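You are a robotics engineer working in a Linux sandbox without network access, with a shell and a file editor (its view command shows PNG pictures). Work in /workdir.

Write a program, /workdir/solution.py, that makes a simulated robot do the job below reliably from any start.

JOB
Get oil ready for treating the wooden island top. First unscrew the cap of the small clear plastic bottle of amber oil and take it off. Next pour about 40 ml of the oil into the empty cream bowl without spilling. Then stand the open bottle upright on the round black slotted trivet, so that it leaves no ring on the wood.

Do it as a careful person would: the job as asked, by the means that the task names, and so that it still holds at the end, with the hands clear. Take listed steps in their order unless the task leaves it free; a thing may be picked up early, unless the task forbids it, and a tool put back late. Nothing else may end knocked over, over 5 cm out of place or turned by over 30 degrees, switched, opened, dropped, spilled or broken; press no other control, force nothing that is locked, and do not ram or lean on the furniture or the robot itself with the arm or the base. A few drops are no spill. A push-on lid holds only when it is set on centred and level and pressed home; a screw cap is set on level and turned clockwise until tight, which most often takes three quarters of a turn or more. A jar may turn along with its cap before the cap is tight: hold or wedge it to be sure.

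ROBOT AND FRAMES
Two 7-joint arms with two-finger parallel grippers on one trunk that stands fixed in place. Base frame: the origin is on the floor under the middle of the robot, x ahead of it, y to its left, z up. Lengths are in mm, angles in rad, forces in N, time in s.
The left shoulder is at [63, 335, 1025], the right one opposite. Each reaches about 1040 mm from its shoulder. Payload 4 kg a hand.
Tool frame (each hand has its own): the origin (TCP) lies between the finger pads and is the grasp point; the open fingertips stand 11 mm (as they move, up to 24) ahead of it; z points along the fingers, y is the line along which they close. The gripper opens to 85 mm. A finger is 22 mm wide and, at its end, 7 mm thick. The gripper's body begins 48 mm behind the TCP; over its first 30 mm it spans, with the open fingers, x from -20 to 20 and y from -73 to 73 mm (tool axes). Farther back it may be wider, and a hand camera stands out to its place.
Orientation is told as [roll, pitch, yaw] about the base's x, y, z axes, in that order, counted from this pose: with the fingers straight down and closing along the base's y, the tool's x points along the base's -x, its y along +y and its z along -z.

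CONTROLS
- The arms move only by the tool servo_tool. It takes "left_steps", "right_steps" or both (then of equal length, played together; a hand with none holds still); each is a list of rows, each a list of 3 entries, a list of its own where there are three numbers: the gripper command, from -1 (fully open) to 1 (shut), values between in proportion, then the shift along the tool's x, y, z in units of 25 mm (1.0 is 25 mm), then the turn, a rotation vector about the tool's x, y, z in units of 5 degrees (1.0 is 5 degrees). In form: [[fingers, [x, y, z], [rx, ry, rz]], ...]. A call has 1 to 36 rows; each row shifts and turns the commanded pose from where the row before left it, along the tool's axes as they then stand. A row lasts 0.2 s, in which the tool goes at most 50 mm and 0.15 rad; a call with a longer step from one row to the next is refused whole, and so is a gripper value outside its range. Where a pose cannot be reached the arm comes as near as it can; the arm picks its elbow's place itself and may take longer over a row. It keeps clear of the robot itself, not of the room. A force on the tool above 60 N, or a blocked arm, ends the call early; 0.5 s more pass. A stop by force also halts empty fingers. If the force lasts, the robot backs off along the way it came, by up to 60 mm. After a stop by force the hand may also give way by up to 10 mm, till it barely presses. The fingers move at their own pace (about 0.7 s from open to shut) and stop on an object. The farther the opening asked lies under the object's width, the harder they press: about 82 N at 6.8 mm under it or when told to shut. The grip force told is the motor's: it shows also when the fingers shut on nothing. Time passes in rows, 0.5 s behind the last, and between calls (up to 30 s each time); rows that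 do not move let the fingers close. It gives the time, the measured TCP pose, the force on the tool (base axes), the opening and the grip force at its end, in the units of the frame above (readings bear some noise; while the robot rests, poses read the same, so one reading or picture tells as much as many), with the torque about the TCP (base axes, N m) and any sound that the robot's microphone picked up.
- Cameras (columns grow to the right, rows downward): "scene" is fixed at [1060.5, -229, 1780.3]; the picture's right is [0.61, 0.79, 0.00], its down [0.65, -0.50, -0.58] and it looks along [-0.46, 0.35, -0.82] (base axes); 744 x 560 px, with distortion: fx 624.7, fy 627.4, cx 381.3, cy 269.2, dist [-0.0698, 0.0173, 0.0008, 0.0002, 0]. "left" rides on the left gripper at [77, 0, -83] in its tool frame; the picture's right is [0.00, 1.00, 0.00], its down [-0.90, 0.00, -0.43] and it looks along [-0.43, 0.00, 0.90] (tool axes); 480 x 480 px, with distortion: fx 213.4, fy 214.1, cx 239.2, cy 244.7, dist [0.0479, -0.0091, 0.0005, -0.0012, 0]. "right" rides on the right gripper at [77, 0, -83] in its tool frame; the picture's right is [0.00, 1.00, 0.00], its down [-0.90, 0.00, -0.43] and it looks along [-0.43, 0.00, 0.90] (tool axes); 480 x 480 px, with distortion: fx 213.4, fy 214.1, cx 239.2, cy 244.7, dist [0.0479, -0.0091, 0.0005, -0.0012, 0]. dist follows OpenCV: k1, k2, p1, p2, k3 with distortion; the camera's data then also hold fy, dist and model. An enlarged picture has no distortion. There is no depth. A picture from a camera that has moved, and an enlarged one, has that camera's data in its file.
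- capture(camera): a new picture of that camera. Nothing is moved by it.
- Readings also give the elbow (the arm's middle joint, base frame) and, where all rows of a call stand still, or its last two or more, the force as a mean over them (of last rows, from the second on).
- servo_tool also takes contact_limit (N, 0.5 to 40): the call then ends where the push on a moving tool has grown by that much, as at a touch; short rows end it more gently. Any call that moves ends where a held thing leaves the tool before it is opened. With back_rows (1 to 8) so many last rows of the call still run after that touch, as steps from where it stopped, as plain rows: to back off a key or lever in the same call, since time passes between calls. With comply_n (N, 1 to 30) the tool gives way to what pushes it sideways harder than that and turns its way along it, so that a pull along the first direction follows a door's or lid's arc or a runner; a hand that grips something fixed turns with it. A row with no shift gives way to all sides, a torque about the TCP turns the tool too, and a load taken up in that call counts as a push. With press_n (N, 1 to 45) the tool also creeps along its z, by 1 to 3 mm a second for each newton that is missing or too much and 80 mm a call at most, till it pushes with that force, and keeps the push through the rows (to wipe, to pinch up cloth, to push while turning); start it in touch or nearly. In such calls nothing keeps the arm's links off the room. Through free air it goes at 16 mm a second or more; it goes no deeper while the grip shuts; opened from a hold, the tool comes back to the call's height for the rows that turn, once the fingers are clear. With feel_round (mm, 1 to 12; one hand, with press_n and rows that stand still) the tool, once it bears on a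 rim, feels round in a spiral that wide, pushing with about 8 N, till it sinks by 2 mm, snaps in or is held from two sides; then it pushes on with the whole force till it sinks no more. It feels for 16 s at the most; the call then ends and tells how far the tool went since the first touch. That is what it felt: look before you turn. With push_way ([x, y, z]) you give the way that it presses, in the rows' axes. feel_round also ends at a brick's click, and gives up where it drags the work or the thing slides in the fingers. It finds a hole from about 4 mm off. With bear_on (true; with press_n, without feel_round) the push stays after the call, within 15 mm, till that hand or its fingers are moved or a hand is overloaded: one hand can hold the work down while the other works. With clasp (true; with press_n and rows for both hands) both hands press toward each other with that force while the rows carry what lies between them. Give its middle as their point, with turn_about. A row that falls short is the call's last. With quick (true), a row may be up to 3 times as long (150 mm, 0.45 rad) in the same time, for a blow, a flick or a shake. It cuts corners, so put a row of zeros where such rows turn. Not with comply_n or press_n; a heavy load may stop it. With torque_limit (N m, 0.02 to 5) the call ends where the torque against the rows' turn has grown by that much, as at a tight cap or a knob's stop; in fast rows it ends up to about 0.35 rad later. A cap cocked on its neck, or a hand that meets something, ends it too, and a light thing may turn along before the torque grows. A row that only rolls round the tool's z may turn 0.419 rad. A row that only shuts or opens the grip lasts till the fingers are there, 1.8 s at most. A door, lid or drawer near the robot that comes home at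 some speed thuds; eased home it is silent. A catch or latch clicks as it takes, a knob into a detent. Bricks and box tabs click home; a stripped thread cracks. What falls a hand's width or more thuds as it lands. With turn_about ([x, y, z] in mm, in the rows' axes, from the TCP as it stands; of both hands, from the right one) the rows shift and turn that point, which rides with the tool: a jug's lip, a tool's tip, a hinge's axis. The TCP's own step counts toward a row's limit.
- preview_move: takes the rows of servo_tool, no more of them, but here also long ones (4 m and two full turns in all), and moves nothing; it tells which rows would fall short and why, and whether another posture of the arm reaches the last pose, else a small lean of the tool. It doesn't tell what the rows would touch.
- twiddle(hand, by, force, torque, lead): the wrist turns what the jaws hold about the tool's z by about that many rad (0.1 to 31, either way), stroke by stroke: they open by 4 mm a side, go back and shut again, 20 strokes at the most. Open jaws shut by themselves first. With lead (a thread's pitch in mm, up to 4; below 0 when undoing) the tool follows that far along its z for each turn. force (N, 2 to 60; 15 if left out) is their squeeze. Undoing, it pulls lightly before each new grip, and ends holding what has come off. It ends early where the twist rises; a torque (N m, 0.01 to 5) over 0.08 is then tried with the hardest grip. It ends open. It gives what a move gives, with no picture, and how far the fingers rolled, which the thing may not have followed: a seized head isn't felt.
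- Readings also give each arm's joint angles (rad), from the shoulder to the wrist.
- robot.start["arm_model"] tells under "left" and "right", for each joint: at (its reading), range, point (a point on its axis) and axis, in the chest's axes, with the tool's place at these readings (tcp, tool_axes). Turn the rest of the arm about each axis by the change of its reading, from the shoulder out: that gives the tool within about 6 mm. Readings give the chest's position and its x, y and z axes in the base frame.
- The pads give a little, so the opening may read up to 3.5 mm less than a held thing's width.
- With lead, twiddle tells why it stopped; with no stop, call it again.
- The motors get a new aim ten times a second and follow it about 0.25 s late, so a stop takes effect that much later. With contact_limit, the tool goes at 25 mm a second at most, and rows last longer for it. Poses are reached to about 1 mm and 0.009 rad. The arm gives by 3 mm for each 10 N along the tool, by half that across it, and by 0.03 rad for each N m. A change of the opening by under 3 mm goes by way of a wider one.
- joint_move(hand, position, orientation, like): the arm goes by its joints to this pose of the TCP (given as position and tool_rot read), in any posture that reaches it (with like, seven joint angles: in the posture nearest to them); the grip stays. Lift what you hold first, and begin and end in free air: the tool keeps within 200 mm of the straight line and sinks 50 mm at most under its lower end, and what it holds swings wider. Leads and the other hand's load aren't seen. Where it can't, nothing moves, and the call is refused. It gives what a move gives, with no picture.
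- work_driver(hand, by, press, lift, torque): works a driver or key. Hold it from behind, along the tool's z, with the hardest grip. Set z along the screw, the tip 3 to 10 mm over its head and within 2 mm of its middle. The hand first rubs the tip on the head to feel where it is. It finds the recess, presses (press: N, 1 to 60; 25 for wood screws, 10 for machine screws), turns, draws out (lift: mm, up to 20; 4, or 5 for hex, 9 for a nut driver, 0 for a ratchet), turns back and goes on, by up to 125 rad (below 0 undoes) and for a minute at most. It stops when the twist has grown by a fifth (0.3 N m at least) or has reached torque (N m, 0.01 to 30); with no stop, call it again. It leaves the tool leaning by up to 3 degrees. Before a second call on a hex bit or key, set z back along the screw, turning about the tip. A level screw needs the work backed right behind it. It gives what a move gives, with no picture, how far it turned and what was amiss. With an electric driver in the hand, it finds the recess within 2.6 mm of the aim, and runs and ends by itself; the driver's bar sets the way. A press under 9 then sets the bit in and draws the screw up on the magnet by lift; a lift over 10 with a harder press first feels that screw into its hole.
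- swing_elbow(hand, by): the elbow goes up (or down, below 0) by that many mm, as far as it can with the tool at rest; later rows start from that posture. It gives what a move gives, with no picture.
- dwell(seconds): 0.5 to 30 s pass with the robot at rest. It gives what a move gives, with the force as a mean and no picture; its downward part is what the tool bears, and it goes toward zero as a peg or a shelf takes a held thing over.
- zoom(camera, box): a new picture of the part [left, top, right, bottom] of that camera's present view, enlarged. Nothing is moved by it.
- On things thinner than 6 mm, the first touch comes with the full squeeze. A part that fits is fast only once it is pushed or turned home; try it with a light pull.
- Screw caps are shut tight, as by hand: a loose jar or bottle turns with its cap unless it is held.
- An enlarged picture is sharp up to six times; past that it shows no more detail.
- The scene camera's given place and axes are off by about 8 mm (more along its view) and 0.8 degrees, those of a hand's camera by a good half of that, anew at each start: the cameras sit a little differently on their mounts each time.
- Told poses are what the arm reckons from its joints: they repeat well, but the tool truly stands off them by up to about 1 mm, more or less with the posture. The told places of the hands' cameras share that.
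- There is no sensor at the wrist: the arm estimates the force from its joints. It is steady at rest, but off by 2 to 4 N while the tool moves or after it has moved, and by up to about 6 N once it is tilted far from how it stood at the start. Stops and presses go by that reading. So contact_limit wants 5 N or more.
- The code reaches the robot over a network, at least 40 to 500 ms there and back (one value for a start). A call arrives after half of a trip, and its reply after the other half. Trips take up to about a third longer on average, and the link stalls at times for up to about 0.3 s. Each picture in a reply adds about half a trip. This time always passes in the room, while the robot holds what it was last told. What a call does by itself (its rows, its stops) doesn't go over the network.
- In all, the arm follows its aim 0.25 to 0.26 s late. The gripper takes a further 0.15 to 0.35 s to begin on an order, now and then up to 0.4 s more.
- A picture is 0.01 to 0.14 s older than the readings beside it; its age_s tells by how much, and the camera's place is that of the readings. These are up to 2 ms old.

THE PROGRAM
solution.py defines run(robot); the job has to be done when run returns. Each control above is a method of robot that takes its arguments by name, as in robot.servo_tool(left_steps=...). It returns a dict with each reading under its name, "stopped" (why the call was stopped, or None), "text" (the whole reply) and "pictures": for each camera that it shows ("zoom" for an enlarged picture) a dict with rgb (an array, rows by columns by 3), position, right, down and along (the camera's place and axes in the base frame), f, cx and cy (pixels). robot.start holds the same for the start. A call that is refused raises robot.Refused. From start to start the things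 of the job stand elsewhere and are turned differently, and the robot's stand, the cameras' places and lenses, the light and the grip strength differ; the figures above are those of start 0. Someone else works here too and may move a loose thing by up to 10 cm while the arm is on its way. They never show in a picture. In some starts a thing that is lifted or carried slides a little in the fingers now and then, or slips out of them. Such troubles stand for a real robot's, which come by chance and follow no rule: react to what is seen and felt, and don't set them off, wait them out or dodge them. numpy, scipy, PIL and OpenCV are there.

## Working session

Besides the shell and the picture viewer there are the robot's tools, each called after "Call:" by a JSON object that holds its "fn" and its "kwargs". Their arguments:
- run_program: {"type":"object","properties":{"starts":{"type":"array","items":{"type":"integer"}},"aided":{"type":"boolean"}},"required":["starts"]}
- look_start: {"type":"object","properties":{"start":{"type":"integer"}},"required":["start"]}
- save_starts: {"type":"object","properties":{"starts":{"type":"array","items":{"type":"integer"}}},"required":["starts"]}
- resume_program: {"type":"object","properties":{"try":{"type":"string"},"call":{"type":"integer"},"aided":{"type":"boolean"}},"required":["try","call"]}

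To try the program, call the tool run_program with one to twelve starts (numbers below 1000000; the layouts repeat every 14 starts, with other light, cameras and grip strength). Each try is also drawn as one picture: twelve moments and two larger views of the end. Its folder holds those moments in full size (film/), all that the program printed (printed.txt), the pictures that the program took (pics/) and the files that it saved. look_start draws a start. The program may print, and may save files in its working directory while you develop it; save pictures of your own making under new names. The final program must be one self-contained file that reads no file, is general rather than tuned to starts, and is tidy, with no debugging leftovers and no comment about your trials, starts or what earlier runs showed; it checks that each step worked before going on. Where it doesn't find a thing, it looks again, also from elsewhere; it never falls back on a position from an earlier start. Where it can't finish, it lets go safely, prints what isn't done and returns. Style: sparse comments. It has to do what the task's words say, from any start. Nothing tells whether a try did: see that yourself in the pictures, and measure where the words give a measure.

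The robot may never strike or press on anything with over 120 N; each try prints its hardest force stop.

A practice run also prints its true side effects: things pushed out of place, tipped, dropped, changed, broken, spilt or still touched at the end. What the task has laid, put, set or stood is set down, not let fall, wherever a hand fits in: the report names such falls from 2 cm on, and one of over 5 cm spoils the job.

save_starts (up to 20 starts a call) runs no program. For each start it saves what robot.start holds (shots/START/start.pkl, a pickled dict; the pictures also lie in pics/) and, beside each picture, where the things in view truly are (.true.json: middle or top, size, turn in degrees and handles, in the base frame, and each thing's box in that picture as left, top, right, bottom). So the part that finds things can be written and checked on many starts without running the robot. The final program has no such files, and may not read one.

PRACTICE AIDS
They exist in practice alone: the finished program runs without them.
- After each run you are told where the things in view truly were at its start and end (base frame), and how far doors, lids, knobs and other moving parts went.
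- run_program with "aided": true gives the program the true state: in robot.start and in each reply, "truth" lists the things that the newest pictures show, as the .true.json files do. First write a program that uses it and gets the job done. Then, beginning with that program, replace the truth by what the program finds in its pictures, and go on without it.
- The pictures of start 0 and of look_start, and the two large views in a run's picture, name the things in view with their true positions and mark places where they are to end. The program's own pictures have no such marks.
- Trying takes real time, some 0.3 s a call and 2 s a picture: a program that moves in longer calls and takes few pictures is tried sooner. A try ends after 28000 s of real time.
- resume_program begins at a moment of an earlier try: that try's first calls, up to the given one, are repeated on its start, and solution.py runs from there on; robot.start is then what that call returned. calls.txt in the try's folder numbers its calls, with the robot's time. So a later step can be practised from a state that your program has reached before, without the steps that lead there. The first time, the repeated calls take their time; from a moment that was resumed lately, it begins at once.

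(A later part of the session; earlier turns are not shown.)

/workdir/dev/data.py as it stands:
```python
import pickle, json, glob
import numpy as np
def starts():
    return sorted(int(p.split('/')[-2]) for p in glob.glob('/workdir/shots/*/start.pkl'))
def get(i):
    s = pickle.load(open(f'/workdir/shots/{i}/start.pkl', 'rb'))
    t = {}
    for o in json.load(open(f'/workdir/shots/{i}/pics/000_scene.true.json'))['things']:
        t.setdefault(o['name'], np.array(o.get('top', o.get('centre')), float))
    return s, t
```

View /tmp/a.png

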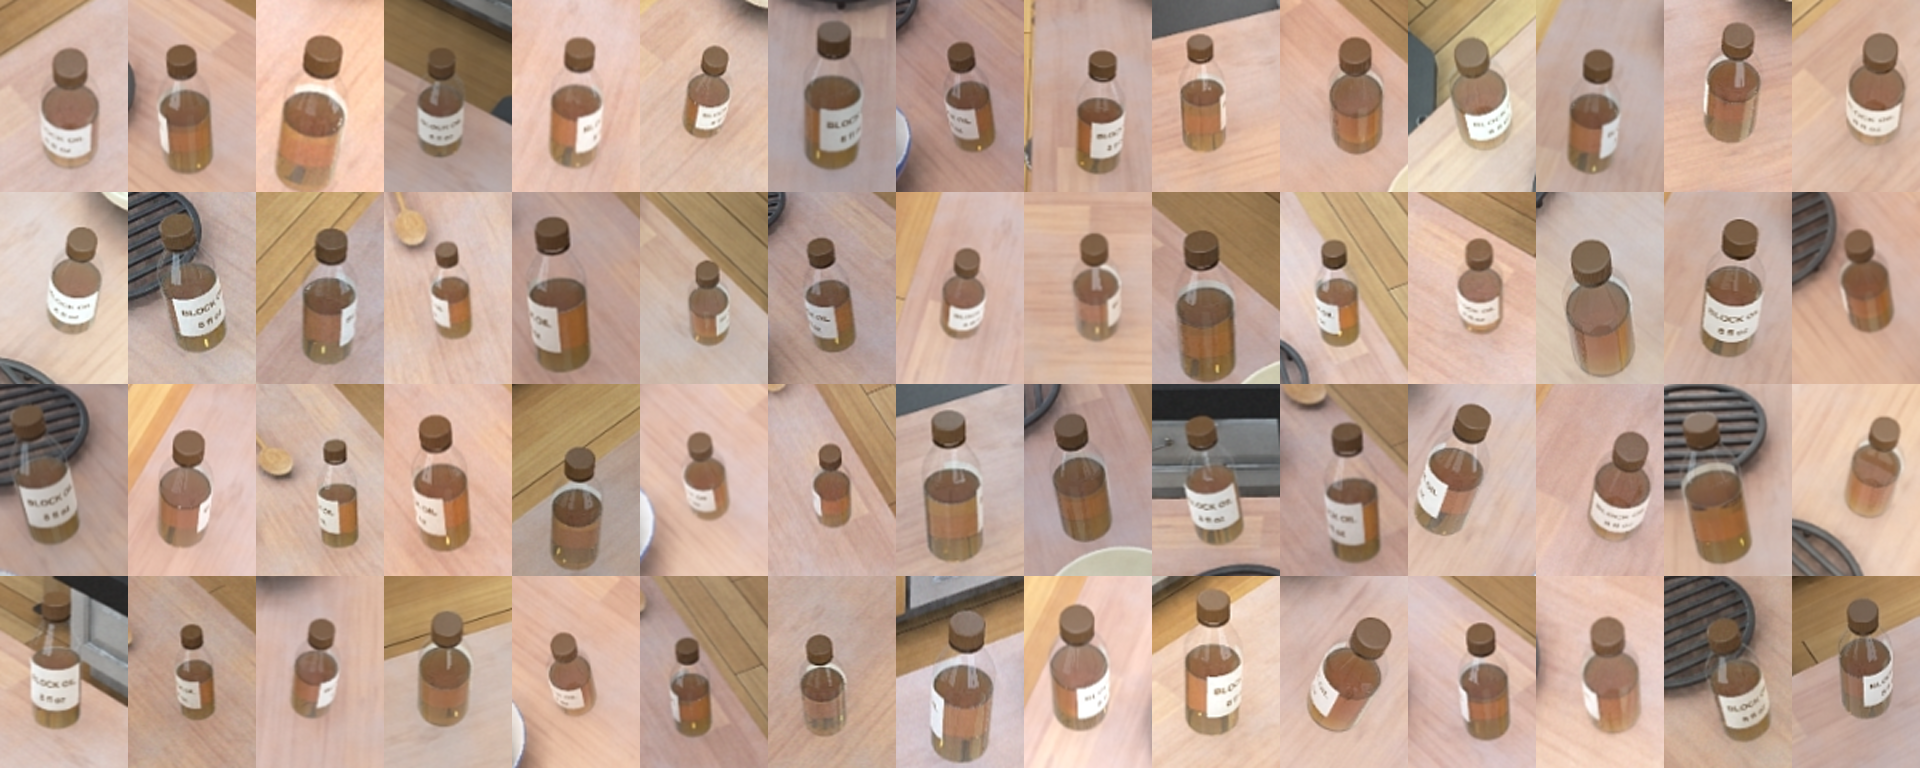

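```bash
cd /workdir/dev; cat > p0_head.py <<'EOF'
"""Unscrew the oil bottle, pour about 40 ml into the cream bowl and stand the bottle on the trivet.

One hand holds the bottle from the side. The other unscrews the cap, sets it down and then
watches the pool in the bowl, whose radius tells how much has been poured.
Lengths are in mm and angles in rad, in the base frame; heights count from the worktop.
"""
import math
import warnings

import cv2
import numpy as np
from scipy.ndimage import gaussian_filter1d
from scipy.optimize import least_squares
from scipy.spatial.transform import Rotation

DEG = math.pi / 180
UP = np.array([0.0, 0.0, 1.0])
FINGERS_DOWN = np.diag([-1.0, 1.0, -1.0])

WORKTOP = 915.0
BOTTLE_RADIUS, BOTTLE_HEIGHT, LIP_RADIUS = 27.0, 148.0, 11.0
CAP_RADIUS, CAP_TOP, RING_HEIGHT = 15.0, 151.0, 131.3
RIM_RADIUS, RIM_HEIGHT = 75.4, 67.0
TRIVET_RADIUS, TRIVET_HEIGHT = 90.0, 18.0


# ---------------------------------------------------------------- geometry

def unit(v):
    v = np.asarray(v, float)
    return v / np.linalg.norm(v, axis=-1, keepdims=True)


def level(heading):
    return np.array([math.cos(heading), math.sin(heading), 0.0])


def bearing(v):
    return math.atan2(v[1], v[0])


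def apart(a, b):
    return math.hypot(a[0] - b[0], a[1] - b[1])


def at_height(p, height):
    return np.array([p[0], p[1], WORKTOP + height])


def turn(axis, angle):
    return Rotation.from_rotvec(unit(axis) * angle).as_matrix()


def turn_between(r1, r2):
    return Rotation.from_matrix(r1.T @ r2).as_rotvec()


def facing(heading, dip):
    """Tool axes that point toward the heading, dipped below level, with the camera on top."""
    z = level(heading) * math.cos(dip) - UP * math.sin(dip)
    y = level(heading - math.pi / 2)
    return np.column_stack([np.cross(y, z), y, z])


def circle(centre, radius, axis=UP, count=72):
    first = unit(np.cross(axis, [0.0, 1.0, 0.0]))
    angles = np.linspace(0, 2 * math.pi, count, endpoint=False)[:, None]
    return centre + radius * (np.cos(angles) * first + np.sin(angles) * np.cross(axis, first))
EOF
cat > p1_vision.py <<'EOF'


# ---------------------------------------------------------------- vision

STEP = 4.0
GRID = np.stack(np.meshgrid(np.arange(300, 1250, STEP), np.arange(-680, 720, STEP), indexing="ij"), -1)


def ramp(values, zero, one):
    return np.clip((values - zero) / (one - zero), 0, 1)


class View:
    """A picture with its camera. Colours are judged against the worktop's wood in the same picture."""

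    def __init__(self, picture, shift=0.0):
        self.log = np.log(cv2.GaussianBlur(picture["rgb"].astype(np.float32), (0, 0), 0.7) + 4)
        self.eye = np.array(picture["position"], float) + shift
        self.axes = np.array([picture["right"], picture["down"], picture["along"]], float)
        self.focal = np.array([picture["f"], picture.get("fy", picture["f"])], float)
        self.middle = np.array([picture["cx"], picture["cy"]], float)
        self.dist = np.array(picture.get("dist", np.zeros(5)), float)
        self.size = np.array(self.log.shape[1::-1])
        tones = self.log @ np.array([[0, 1, 0], [1, -1, 1], [0, 0, -1]], np.float32)
        pink = (tones[..., 0] > 4.7) & (abs(tones[..., 1] - 0.16) < 0.11) & (abs(tones[..., 2] - 0.08) < 0.12)
        tones -= np.median(tones[pink], axis=0) if pink.sum() > 500 else np.float32([5.25, 0.14, 0.08])
        self.light, self.red, self.yellow = tones.transpose(2, 0, 1)

    def project(self, points):
        c = (np.asarray(points, float) - self.eye) @ self.axes.T
        depth = np.maximum(c[..., 2], 1e-3)
        x, y = c[..., 0] / depth, c[..., 1] / depth
        r2 = x * x + y * y
        k1, k2, p1, p2, k3 = self.dist
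        gain = np.where(r2 < 3, 1 + r2 * (k1 + r2 * (k2 + r2 * k3)), 1)
        x, y = (x * gain + 2 * p1 * x * y + p2 * (r2 + 2 * x * x),
                y * gain + 2 * p2 * x * y + p1 * (r2 + 2 * y * y))
        return np.clip(np.stack([x, y], -1) * self.focal + self.middle, -9999, 9999)

    def shows(self, points, margin=2):
        uv = self.project(points)
        return ((uv > margin) & (uv < self.size - 1 - margin)).all(-1)

    def pick(self, image, uv):
        uv = uv.astype(np.float32)
        return cv2.remap(np.ascontiguousarray(image, np.float32), uv[..., 0], uv[..., 1], cv2.INTER_LINEAR)

    def plan(self, image, height, xy=GRID):
        """The image as a map of the level plane at that height."""
        return self.pick(image, self.project(np.dstack([xy, np.full(xy.shape[:2], WORKTOP + height)])))

    def wood(self):
        return (ramp(abs(self.red), 0.11, 0.07) * ramp(abs(self.yellow), 0.15, 0.10)
                * ramp(self.light, -0.7, -0.5))

    def pale(self):
        return ramp(self.red, -0.04, -0.08) * ramp(self.light, -0.35, -0.2)

    def black(self):
        return ramp(self.light, -0.25, -0.45) * ramp(self.red, 0.04, -0.02)

    def brown(self):
        return (ramp(self.light, -0.2, -0.45) * ramp(self.red, 0.0, 0.07)
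                * ramp(self.yellow, 0.0, 0.07) * ramp(self.yellow - self.red, 0.38, 0.24))


def band_mean(plan, inner, outer):
    n = int(outer / STEP) + 1
    radius = STEP * np.hypot(*np.mgrid[-n:n + 1, -n:n + 1])
    kernel = ((radius >= inner) & (radius <= outer)).astype(np.float32)
    return cv2.filter2D(plan, -1, kernel / kernel.sum(), borderType=cv2.BORDER_CONSTANT)


def seen_mean(view, image, height, inner, outer, least=0.5):
    """Mean of the image over a ring round each map point, as far as the picture shows that ring."""
    seen = band_mean(view.plan(np.ones_like(image), height), inner, outer)
    return band_mean(view.plan(image, height), inner, outer) / np.maximum(seen, least)


def peaks(score, least, spacing):
    score, found = score.copy(), []
    while score.max() > least:
        index = np.unravel_index(score.argmax(), score.shape)
        found.append((at_height(GRID[index], 0), index))
        score[np.linalg.norm(GRID - GRID[index], axis=-1) < spacing] = 0
    return found


def trivet_score(view):
    height = TRIVET_HEIGHT - 4
    black = view.black()
    return (seen_mean(view, black, height, 81, 88) * seen_mean(view, view.wood(), height, 100, 114)
            * ramp(seen_mean(view, black, height, 0, 70), 0.15, 0.4))


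def find_trivet(view):
    found = peaks(trivet_score(view), 0.45, 150)
    return found[0][0] if found else None


def bowl_score(view):
    pale = view.pale()
    return (seen_mean(view, pale, RIM_HEIGHT, 50, 72) * (1 - seen_mean(view, pale, RIM_HEIGHT, 80, 92))
            * ramp(seen_mean(view, view.wood(), RIM_HEIGHT, 85, 115), 0.1, 0.3))


def find_bowls(view):
    """The empty cream bowl (or None), and the other bowls in the picture."""
    pale = view.pale()
    cream = seen_mean(view, pale * ramp(view.yellow, -0.05, -0.02), RIM_HEIGHT, 0, 68)
    found = peaks(bowl_score(view), 0.45, 140)
    best = max(found, key=lambda f: cream[f[1]], default=None)
    if best is None or cream[best[1]] < 0.65:
        return None, [f[0] for f in found]
    return best[0], [f[0] for f in found if f is not best]


def bottle_score(view):
    across = unit((GRID - view.eye[:2])[..., ::-1] * [1, -1])
    brown, wood = view.brown(), view.wood()

    def mean(image, height, offsets):
        return np.mean([view.plan(image, height, GRID + o * across) for o in offsets], axis=0)

    cap = (mean(brown, 148, (-9, 0, 9)) + mean(brown, 138, (-9, 0, 9))) / 2
    beside_cap = mean(brown, 143, (-26, -21, 21, 26))
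    oil = mean(brown, 74, (-16, -8, 0, 8, 16))
    body = 1 - (mean(wood, 45, (-18, 0, 18)) + mean(wood, 15, (-18, 0, 18))) / 2
    beside_body = mean(wood, 15, (-42, -35, 35, 42))
    return cap * (1 - 0.8 * beside_cap) * (0.25 + 0.75 * oil) * body * (0.35 + 0.65 * beside_body)


def find_bottle(view):
    found = peaks(cv2.GaussianBlur(bottle_score(view), (0, 0), 0.8), 0.2, 60)
    return found[0][0] if found else None
EOF
cat > build.sh <<'EOF'
#!/bin/bash
cd /workdir/dev; cat p[0-9]_*.py > ${1:-sol.py}
EOF
chmod +x build.sh; ./build.sh
cat > t_scene.py <<'EOF'
from data import *
from sol import *
import sys,time
np.set_printoptions(precision=2,suppress=True,linewidth=200)
def two(score,true,r=45):
    d=np.linalg.norm(GRID-true[:2],axis=-1)
    return score[d<r].max(), score[d>110].max()
out=[]
t0=time.time()
for i in starts():
    s,t=get(i); v=View(s['pictures']['scene'])
    b=find_bottle(v); w,o=find_bowls(v); tr=find_trivet(v)
    e=[apart(a,t[n]) if a is not None else 999 for a,n in ((b,'block oil bottle'),(w,'prep bowl'),(tr,'trivet'))]
    cream = seen_mean(v, v.pale() * ramp(v.yellow, -0.05, -0.02), RIM_HEIGHT, 0, 68)
    cs=[(cream[f[1]],apart(f[0],t['prep bowl'])<50) for f in peaks(bowl_score(v),0.45,140)]
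    row=[*e,*two(cv2.GaussianBlur(bottle_score(v),(0,0),0.8),t['block oil bottle']),*two(bowl_score(v),t['prep bowl']),*two(trivet_score(v),t['trivet']),max([c for c,k in cs if k],default=0),max([c for c,k in cs if not k],default=0),len(o)]
    out.append(row)
    if max(e)>30 or row[3]<0.4 or row[4]>0.15 or row[7]<0.6 or row[8]>0.4 or row[9]<0.8 or row[10]>0.5: print(i,np.array(row))
out=np.array(out); print('err b,w,t | bottle true,false | bowl | trivet | cream true,false | n others'); print(out.min(0)); print(np.median(out,0)); print(out.max(0), (time.time()-t0)/len(out))
EOF
python3 t_scene.py
```

```text
0 [5.   8.25 7.   0.61 0.26 1.   0.92 0.99 0.35 1.   0.27 1.  ]
1 [19.24 10.2  15.03  0.86  0.4   0.95  0.94  0.97  0.42  1.    0.33  2.  ]
2 [15.3  18.11 12.    0.93  0.33  0.77  0.86  0.98  0.31  1.    0.19  1.  ]
3 [188.11   9.85  12.81   0.17   0.33   1.     0.9    0.99   0.45   1.     0.41   2.  ]
4 [2.   6.08 7.62 0.85 0.19 0.76 0.84 1.   0.23 1.   0.19 1.  ]
5 [18.97 13.34 13.6   0.76  0.31  0.91  0.86  0.99  0.26  1.    0.55  5.  ]
6 [ 2.    6.71 18.11  0.62  0.25  0.97  0.93  0.75  0.3   1.    0.43  1.  ]
7 [ 8.    8.54 11.18  0.57  0.37  1.    0.94  0.92  0.34  1.    0.55  2.  ]
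8 [18.6  30.89 19.42  0.87  0.11  0.74  0.81  1.    0.31  1.    0.63  2.  ]
9 [18.44 18.44 24.7   0.85  0.12  0.85  0.76  0.97  0.56  1.    0.39  3.  ]
10 [18.11 15.62 12.65  0.93  0.36  0.99  0.91  0.87  0.43  1.    0.54  2.  ]
11 [18.03 11.7   8.54  0.52  0.2   0.97  0.93  0.99  0.24  0.99  0.2   1.  ]
12 [14.04 18.44 10.2   0.91  0.21  0.83  0.86  1.    0.29  0.99  0.24  2.  ]
13 [11.66 22.8  23.85  0.65  0.3   0.89  0.89  1.    0.79  1.    0.17  1.  ]
14 [19.42 25.06 20.22  0.54  0.23  0.99  0.92  0.98  0.33  1.    0.57  2.  ]
15 [29.83 22.09 19.03  0.66  0.32  0.94  0.9   0.99  0.25  0.95  0.51  2.  ]
16 [311.19   8.49  20.     0.38   0.49   0.95   0.92   0.85   0.43   1.     0.54   2.  ]
17 [ 8.6   9.85 12.17  0.86  0.3   0.78  0.82  0.99  0.32  1.    0.16  1.  ]
18 [ 7.21 11.18  7.07  0.71  0.32  1.    0.94  0.91  0.31  1.    0.48  3.  ]
19 [17.2  13.04 20.22  0.79  0.31  0.97  0.98  0.76  0.25  1.    0.64  3.  ]
20 [19.7  14.32 18.97  0.62  0.3   1.    0.91  0.71  0.48  1.    0.59  2.  ]
21 [11.31  9.43  5.39  0.54  0.35  1.    0.96  0.88  0.33  1.    0.52  2.  ]
22 [ 5.83 17.03 10.63  0.8   0.2   0.76  0.83  0.99  0.24  1.    0.3   1.  ]
23 [20.88 16.12 14.21  0.5   0.41  1.    0.95  0.99  0.54  1.    0.33  3.  ]
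24 [20.59 16.12 16.49  0.8   0.38  1.    0.97  0.95  0.15  1.    0.35  2.  ]
25 [ 7.81 12.37 11.7   0.67  0.31  1.    0.95  0.98  0.31  1.    0.69  3.  ]
26 [17.12  8.25 18.11  0.52  0.47  1.    0.93  0.97  0.46  1.    0.55  3.  ]
27 [11.66 15.23  9.43  0.9   0.37  1.    0.93  0.99  0.44  0.99  0.58  2.  ]
28 [12.37 19.7   5.    0.84  0.25  0.76  0.73  0.99  0.34  1.    0.05  1.  ]
29 [21.95 18.97 19.24  0.87  0.38  1.    0.93  0.96  0.49  1.    0.46  2.  ]
30 [295.37  22.8   34.18   0.39   0.46   0.98   0.95   0.84   0.28   1.     0.57   5.  ]
31 [11.05  5.   10.    0.8   0.26  0.89  0.85  0.98  0.31  1.    0.25  1.  ]
32 [36.06 19.72 31.91  0.67  0.42  1.    0.99  0.89  0.36  1.    0.49  3.  ]
33 [10.2   7.62 10.63  0.65  0.33  1.    0.96  0.71  0.29  1.    0.64  2.  ]
34 [32.56 35.51 22.8   0.85  0.23  0.99  0.97  0.76  0.24  0.99  0.1   1.  ]
35 [22.63 12.04 19.31  0.58  0.27  1.    0.91  0.9   0.44  1.    0.42  2.  ]
36 [1.41 3.16 5.   0.83 0.4  1.   0.91 0.91 0.48 1.   0.58 2.  ]
38 [11.66 14.56 17.89  0.95  0.33  1.    0.94  0.96  0.26  1.    0.54  4.  ]
39 [13.45  1.    9.43  0.79  0.32  0.95  0.96  0.99  0.22  1.    0.12  1.  ]
40 [11.18 10.77 18.11  0.7   0.4   0.99  0.98  0.95  0.26  1.    0.57  3.  ]
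41 [22.8  22.8  27.29  0.78  0.2   0.84  0.85  0.99  0.24  1.    0.41  1.  ]
42 [23.   26.   20.62  0.52  0.2   0.96  0.78  0.95  0.2   1.    0.24  1.  ]
43 [15.81 15.23 15.03  0.89  0.3   0.99  0.88  0.8   0.2   1.    0.15  1.  ]
44 [31.02 38.47 30.46  0.89  0.22  0.84  0.83  0.98  0.23  1.    0.26  2.  ]
45 [719.77  28.3   32.31   0.29   0.39   0.99   0.95   0.86   0.25   1.     0.44   2.  ]
46 [13.42 10.44  7.07  0.52  0.34  1.    0.95  0.92  0.43  1.    0.66  2.  ]
47 [11.66 10.3  13.6   0.88  0.26  0.86  0.82  0.99  0.32  1.    0.25  2.  ]
48 [12.17  9.22 14.14  0.72  0.22  1.    1.    0.78  0.22  1.    0.29  1.  ]
49 [16.49 12.04 10.44  0.67  0.31  1.    0.89  0.88  0.43  1.    0.47  3.  ]
50 [26.42 15.81 31.38  0.8   0.53  1.    0.94  0.94  0.34  1.    0.5   1.  ]
51 [12.81 20.1  17.03  0.66  0.11  0.96  0.86  0.99  0.48  1.    0.26  2.  ]
52 [24.17 17.09  4.    0.47  0.28  0.91  0.69  1.    0.23  1.    0.06  1.  ]
53 [17.8  16.03 15.26  0.81  0.19  0.95  0.86  0.99  0.18  0.88  0.33  1.  ]
54 [16.4  26.91 22.8   0.64  0.25  0.78  0.84  0.99  0.23  0.89  0.07  1.  ]
55 [18.97 14.14  4.12  0.75  0.24  0.9   0.88  0.99  0.39  0.99  0.54  1.  ]
56 [20.02 16.12 16.76  0.79  0.47  1.    0.94  0.94  0.47  1.    0.61  2.  ]
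57 [12.08 15.23  9.49  0.84  0.39  0.98  0.94  0.94  0.45  0.99  0.42  2.  ]
58 [10.3   6.32  8.94  0.37  0.35  0.99  0.91  0.9   0.46  1.    0.51  3.  ]
59 [19.24 22.83 24.08  0.53  0.26  0.9   0.95  1.    0.28  1.    0.19  1.  ]
err b,w,t | bottle true,false | bowl | trivet | cream true,false | n others
[1.41 1.   4.   0.17 0.04 0.74 0.69 0.71 0.15 0.88 0.05 1.  ]
[16.8  14.9  14.62  0.73  0.31  0.98  0.91  0.97  0.31  1.    0.42  2.  ]
[719.77  38.47  34.18   0.95   0.53   1.     1.     1.     0.79   1.     0.69   5.  ] 0.761380958557129
```

```bash
cd /workdir/dev; cat > t_mask.py <<'EOF'
from data import *
from sol import *
from PIL import Image
import sys
ims=[]
for i in map(int,sys.argv[1:]):
    s,t=get(i); p=s['pictures']['scene']; v=View(p)
    a=p['rgb'].copy()
    for sc,col,least in ((cv2.GaussianBlur(bottle_score(v),(0,0),0.8),(255,0,0),.15),(bowl_score(v),(0,160,0),.45),(trivet_score(v),(0,0,255),.4)):
        for q,ix in peaks(sc,least,100)[:4]:
            u=tuple(v.project(q).astype(int).tolist()); cv2.circle(a,u,4,col,-1); cv2.putText(a,'%.2f'%sc[ix],u,0,.6,col,2)
    m=np.dstack([v.brown()+v.pale()*0.6,v.wood()*0.5+v.pale()*0.6,v.black()+v.pale()*ramp(v.yellow,-0.02,-0.05)*0.6])
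    ims.append(cv2.resize(np.hstack([a,(m.clip(0,1)*255).astype(np.uint8)]),None,fx=.66,fy=.66,interpolation=cv2.INTER_AREA))
Image.fromarray(np.vstack([np.hstack(ims[i:i+2]) for i in range(0,len(ims),2)])).save('/tmp/a.png')
EOF
python3 t_mask.py 3 16 30 45 13 25
```

```text
(no output)
```

View /tmp/a.png

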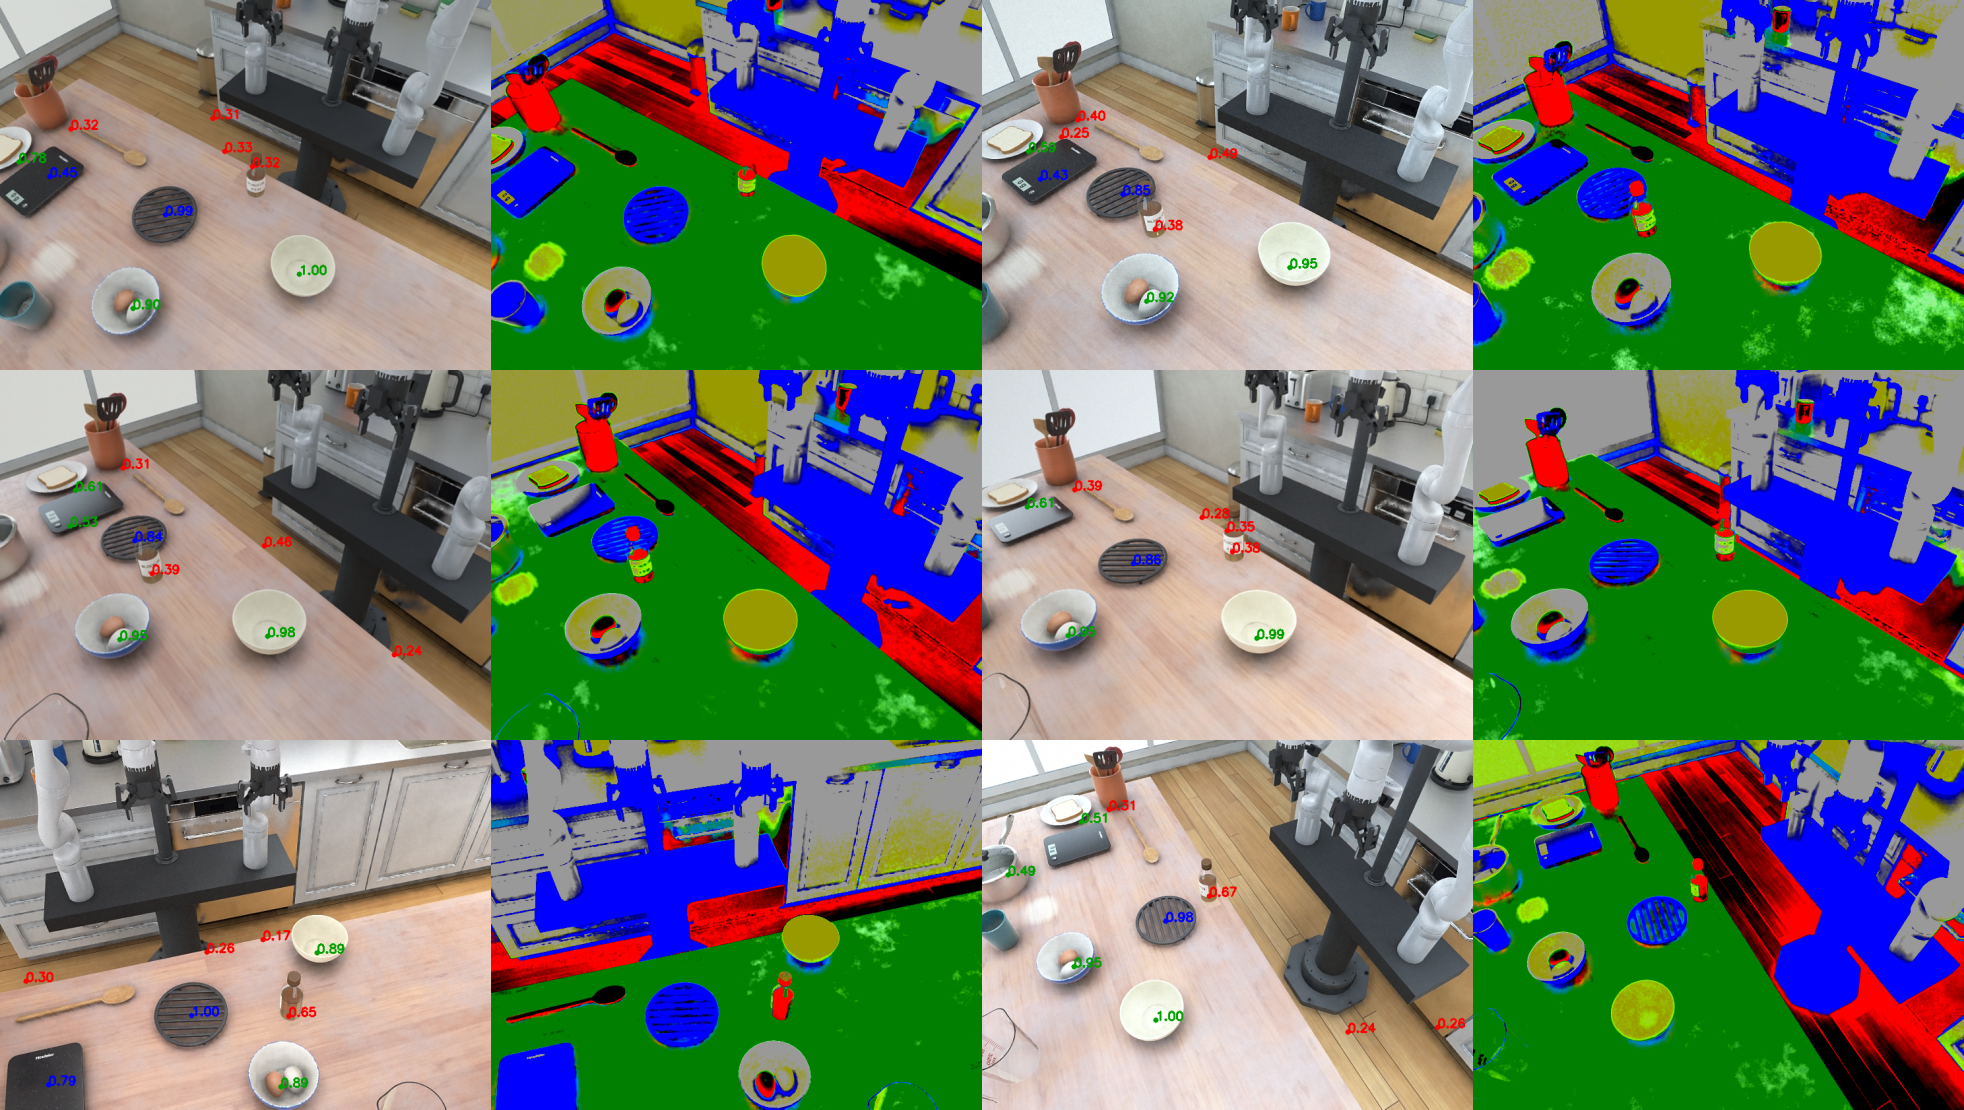

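```bash
cd /workdir/dev; python3 - <<'EOF'
s=open('p1_vision.py').read()
s=s.replace("ramp(self.yellow - self.red, 0.38, 0.24))","ramp(self.yellow - self.red, 0.3, 0.18))")
a=s.index("def trivet_score"); b=s.index("def find_trivet")
s=s[:a]+'''def trivet_score(view):
    height = TRIVET_HEIGHT - 4
    black, light = view.black(), view.plan(view.light, height)
    slotted = band_mean(ramp(abs(light - cv2.GaussianBlur(light, (0, 0), 1.5)), 0.02, 0.06), 0, 65)
    return (seen_mean(view, black, height, 81, 88) * seen_mean(view, view.wood(), height, 100, 114)
            * ramp(seen_mean(view, black, height, 0, 70), 0.15, 0.4) * ramp(slotted, 0.25, 0.5))


'''+s[b:]
a=s.index("def bottle_score"); b=s.index("def find_bottle")
s=s[:a]+'''def bottle_score(view):
    away = unit(GRID - view.eye[:2])
    across = away[..., ::-1] * [1, -1]
    brown, wood = view.brown(), view.wood()

    def mean(image, height, offsets, ahead=0):
        return np.mean([view.plan(image, height, GRID + o * across + ahead * away) for o in offsets], axis=0)

    cap = (mean(brown, 148, (-9, 0, 9)) + mean(brown, 138, (-9, 0, 9))) / 2
    beside_cap = mean(brown, 143, (-26, -21, 21, 26))
    oil = mean(brown, 74, (-16, -8, 0, 8, 16))
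    beside_oil = mean(brown, 74, (-40, -34, 34, 40))
    body = 1 - (mean(wood, 45, (-18, 0, 18)) + mean(wood, 15, (-18, 0, 18))) / 2
    round_foot = (mean(wood, 0, (-42, -35, 35, 42)) + mean(wood, 0, (-25, 0, 25), -36)) / 2
    return (cap * (1 - 0.6 * beside_cap) * (0.3 + 0.7 * oil) * (1 - 0.8 * beside_oil)
            * (0.3 + 0.7 * body) * (0.15 + 0.85 * round_foot))


'''+s[b:]
s=s.replace("cream[best[1]] < 0.65","cream[best[1]] < 0.75")
open('p1_vision.py','w').write(s)
s=open('t_scene.py').read()
s=s.replace("if max(e)>30 or row[3]<0.4 or row[4]>0.15 or row[7]<0.6 or row[8]>0.4 or row[9]<0.8 or row[10]>0.5","if max(e)>42 or row[3]<0.4 or row[4]>0.25 or row[7]<0.6 or row[8]>0.4 or row[9]<0.85 or row[10]>0.7")
open('t_scene.py','w').write(s)
EOF
./build.sh; python3 t_scene.py
```

```text
0 [5.   8.25 7.   0.7  0.27 1.   0.92 0.99 0.25 1.   0.27 1.  ]
1 [13.93 10.2  15.03  0.89  0.31  0.95  0.94  0.97  0.24  1.    0.33  2.  ]
3 [11.4   9.85 12.81  0.39  0.27  1.    0.9   0.99  0.32  1.    0.41  2.  ]
5 [18.97 13.34 13.6   0.81  0.32  0.91  0.86  0.99  0.25  1.    0.55  5.  ]
6 [ 2.    6.71 18.11  0.69  0.31  0.97  0.93  0.75  0.21  1.    0.43  1.  ]
7 [ 8.94  8.54 11.18  0.68  0.31  1.    0.94  0.92  0.23  1.    0.55  2.  ]
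10 [14.14 15.62 12.65  0.94  0.33  0.99  0.91  0.8   0.28  1.    0.54  2.  ]
13 [11.66 22.8  23.85  0.69  0.29  0.89  0.89  1.    0.25  1.    0.17  1.  ]
15 [25.18 22.09 19.03  0.74  0.33  0.94  0.9   0.99  0.25  0.95  0.51  2.  ]
16 [17.49  8.49 20.    0.53  0.33  0.95  0.92  0.85  0.3   1.    0.54  2.  ]
19 [17.2  13.04 20.22  0.83  0.29  0.97  0.98  0.76  0.18  1.    0.64  3.  ]
21 [5.66 9.43 5.39 0.65 0.34 1.   0.96 0.88 0.24 1.   0.52 2.  ]
23 [17.09 16.12 14.21  0.58  0.29  1.    0.95  0.99  0.3   1.    0.33  3.  ]
24 [18.97 16.12 12.65  0.75  0.32  1.    0.97  0.87  0.13  1.    0.35  2.  ]
26 [17.12  8.25 18.11  0.63  0.34  1.    0.93  0.97  0.32  1.    0.55  3.  ]
27 [11.66 15.23  9.43  0.91  0.32  1.    0.93  0.99  0.27  0.99  0.58  2.  ]
29 [21.95 18.97 19.24  0.89  0.25  1.    0.93  0.96  0.34  1.    0.46  2.  ]
30 [35.69 22.8  34.18  0.49  0.3   0.98  0.95  0.84  0.28  1.    0.57  5.  ]
32 [36.06 19.72 31.91  0.73  0.29  1.    0.99  0.89  0.29  1.    0.49  3.  ]
33 [10.2   7.62 10.63  0.73  0.27  1.    0.96  0.71  0.27  1.    0.64  2.  ]
35 [20.   12.04 19.31  0.68  0.37  1.    0.91  0.9   0.27  1.    0.42  2.  ]
36 [1.41 3.16 5.   0.86 0.26 1.   0.91 0.91 0.27 1.   0.58 2.  ]
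38 [18.97 14.56 17.89  0.89  0.31  1.    0.94  0.96  0.21  1.    0.54  4.  ]
39 [13.45  1.    9.43  0.83  0.35  0.95  0.96  0.99  0.22  1.    0.12  1.  ]
40 [11.18 10.77 18.11  0.77  0.32  0.99  0.98  0.95  0.24  1.    0.57  3.  ]
45 [46.32 28.3  32.31  0.44  0.31  0.99  0.95  0.86  0.25  1.    0.44  2.  ]
46 [10.   10.44  7.07  0.61  0.27  1.    0.95  0.92  0.27  1.    0.66  2.  ]
49 [12.   12.04 10.44  0.71  0.42  1.    0.89  0.88  0.25  1.    0.47  3.  ]
50 [26.42 15.81 31.38  0.81  0.3   1.    0.94  0.94  0.26  1.    0.5   1.  ]
56 [20.02 16.12 16.76  0.83  0.29  1.    0.94  0.94  0.25  1.    0.61  2.  ]
57 [12.08 15.23  9.49  0.87  0.27  0.98  0.94  0.94  0.19  0.99  0.42  2.  ]
err b,w,t | bottle true,false | bowl | trivet | cream true,false | n others
[1.41 1.   4.   0.39 0.06 0.74 0.69 0.71 0.06 0.88 0.05 1.  ]
[15.26 14.9  14.18  0.78  0.26  0.98  0.91  0.97  0.24  1.    0.42  2.  ]
[46.32 38.47 34.18  0.94  0.42  1.    1.    1.    0.35  1.    0.69  5.  ] 0.7879147450129191
```

```bash
cd /workdir; ls; ls dev runs; cat dev/build.sh; cat dev/p0_head.py
```

```text
dev
pics
runs
shots
solution.py
start0
dev:
__pycache__
base.py
build.sh
cam.py
data.py
k1.py
mont.py
p0_head.py
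p1_vision.py
rig.py
sol.py
t_mask.py
t_scene.py

runs:
002_start0
003_start0
004_start0
005_start0
006_start0
007_start0
008_start0
009_start0
#!/bin/bash
cd /workdir/dev; cat p[0-9]_*.py > ${1:-sol.py}
"""Unscrew the oil bottle, pour about 40 ml into the cream bowl and stand the bottle on the trivet.

One hand holds the bottle from the side. The other unscrews the cap, sets it down and then
watches the pool in the bowl, whose radius tells how much has been poured.
Lengths are in mm and angles in rad, in the base frame; heights count from the worktop.
"""
import math
import warnings

import cv2
import numpy as np
from scipy.ndimage import gaussian_filter1d
from scipy.optimize import least_squares
from scipy.spatial.transform import Rotation

DEG = math.pi / 180
UP = np.array([0.0, 0.0, 1.0])
FINGERS_DOWN = np.diag([-1.0, 1.0, -1.0])

WORKTOP = 915.0
BOTTLE_RADIUS, BOTTLE_HEIGHT, LIP_RADIUS = 27.0, 148.0, 11.0
CAP_RADIUS, CAP_TOP, RING_HEIGHT = 15.0, 151.0, 131.3
RIM_RADIUS, RIM_HEIGHT = 75.4, 67.0
TRIVET_RADIUS, TRIVET_HEIGHT = 90.0, 18.0


# ---------------------------------------------------------------- geometry

def unit(v):
    v = np.asarray(v, float)
    return v / np.linalg.norm(v, axis=-1, keepdims=True)


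def level(heading):
    return np.array([math.cos(heading), math.sin(heading), 0.0])


def bearing(v):
    return math.atan2(v[1], v[0])


def apart(a, b):
    return math.hypot(a[0] - b[0], a[1] - b[1])


def at_height(p, height):
    return np.array([p[0], p[1], WORKTOP + height])


def turn(axis, angle):
    return Rotation.from_rotvec(unit(axis) * angle).as_matrix()


def turn_between(r1, r2):
    return Rotation.from_matrix(r1.T @ r2).as_rotvec()


def facing(heading, dip):
    """Tool axes that point toward the heading, dipped below level, with the camera on top."""
    z = level(heading) * math.cos(dip) - UP * math.sin(dip)
    y = level(heading - math.pi / 2)
    return np.column_stack([np.cross(y, z), y, z])


def circle(centre, radius, axis=UP, count=72):
    first = unit(np.cross(axis, [0.0, 1.0, 0.0]))
    angles = np.linspace(0, 2 * math.pi, count, endpoint=False)[:, None]
    return centre + radius * (np.cos(angles) * first + np.sin(angles) * np.cross(axis, first))
```

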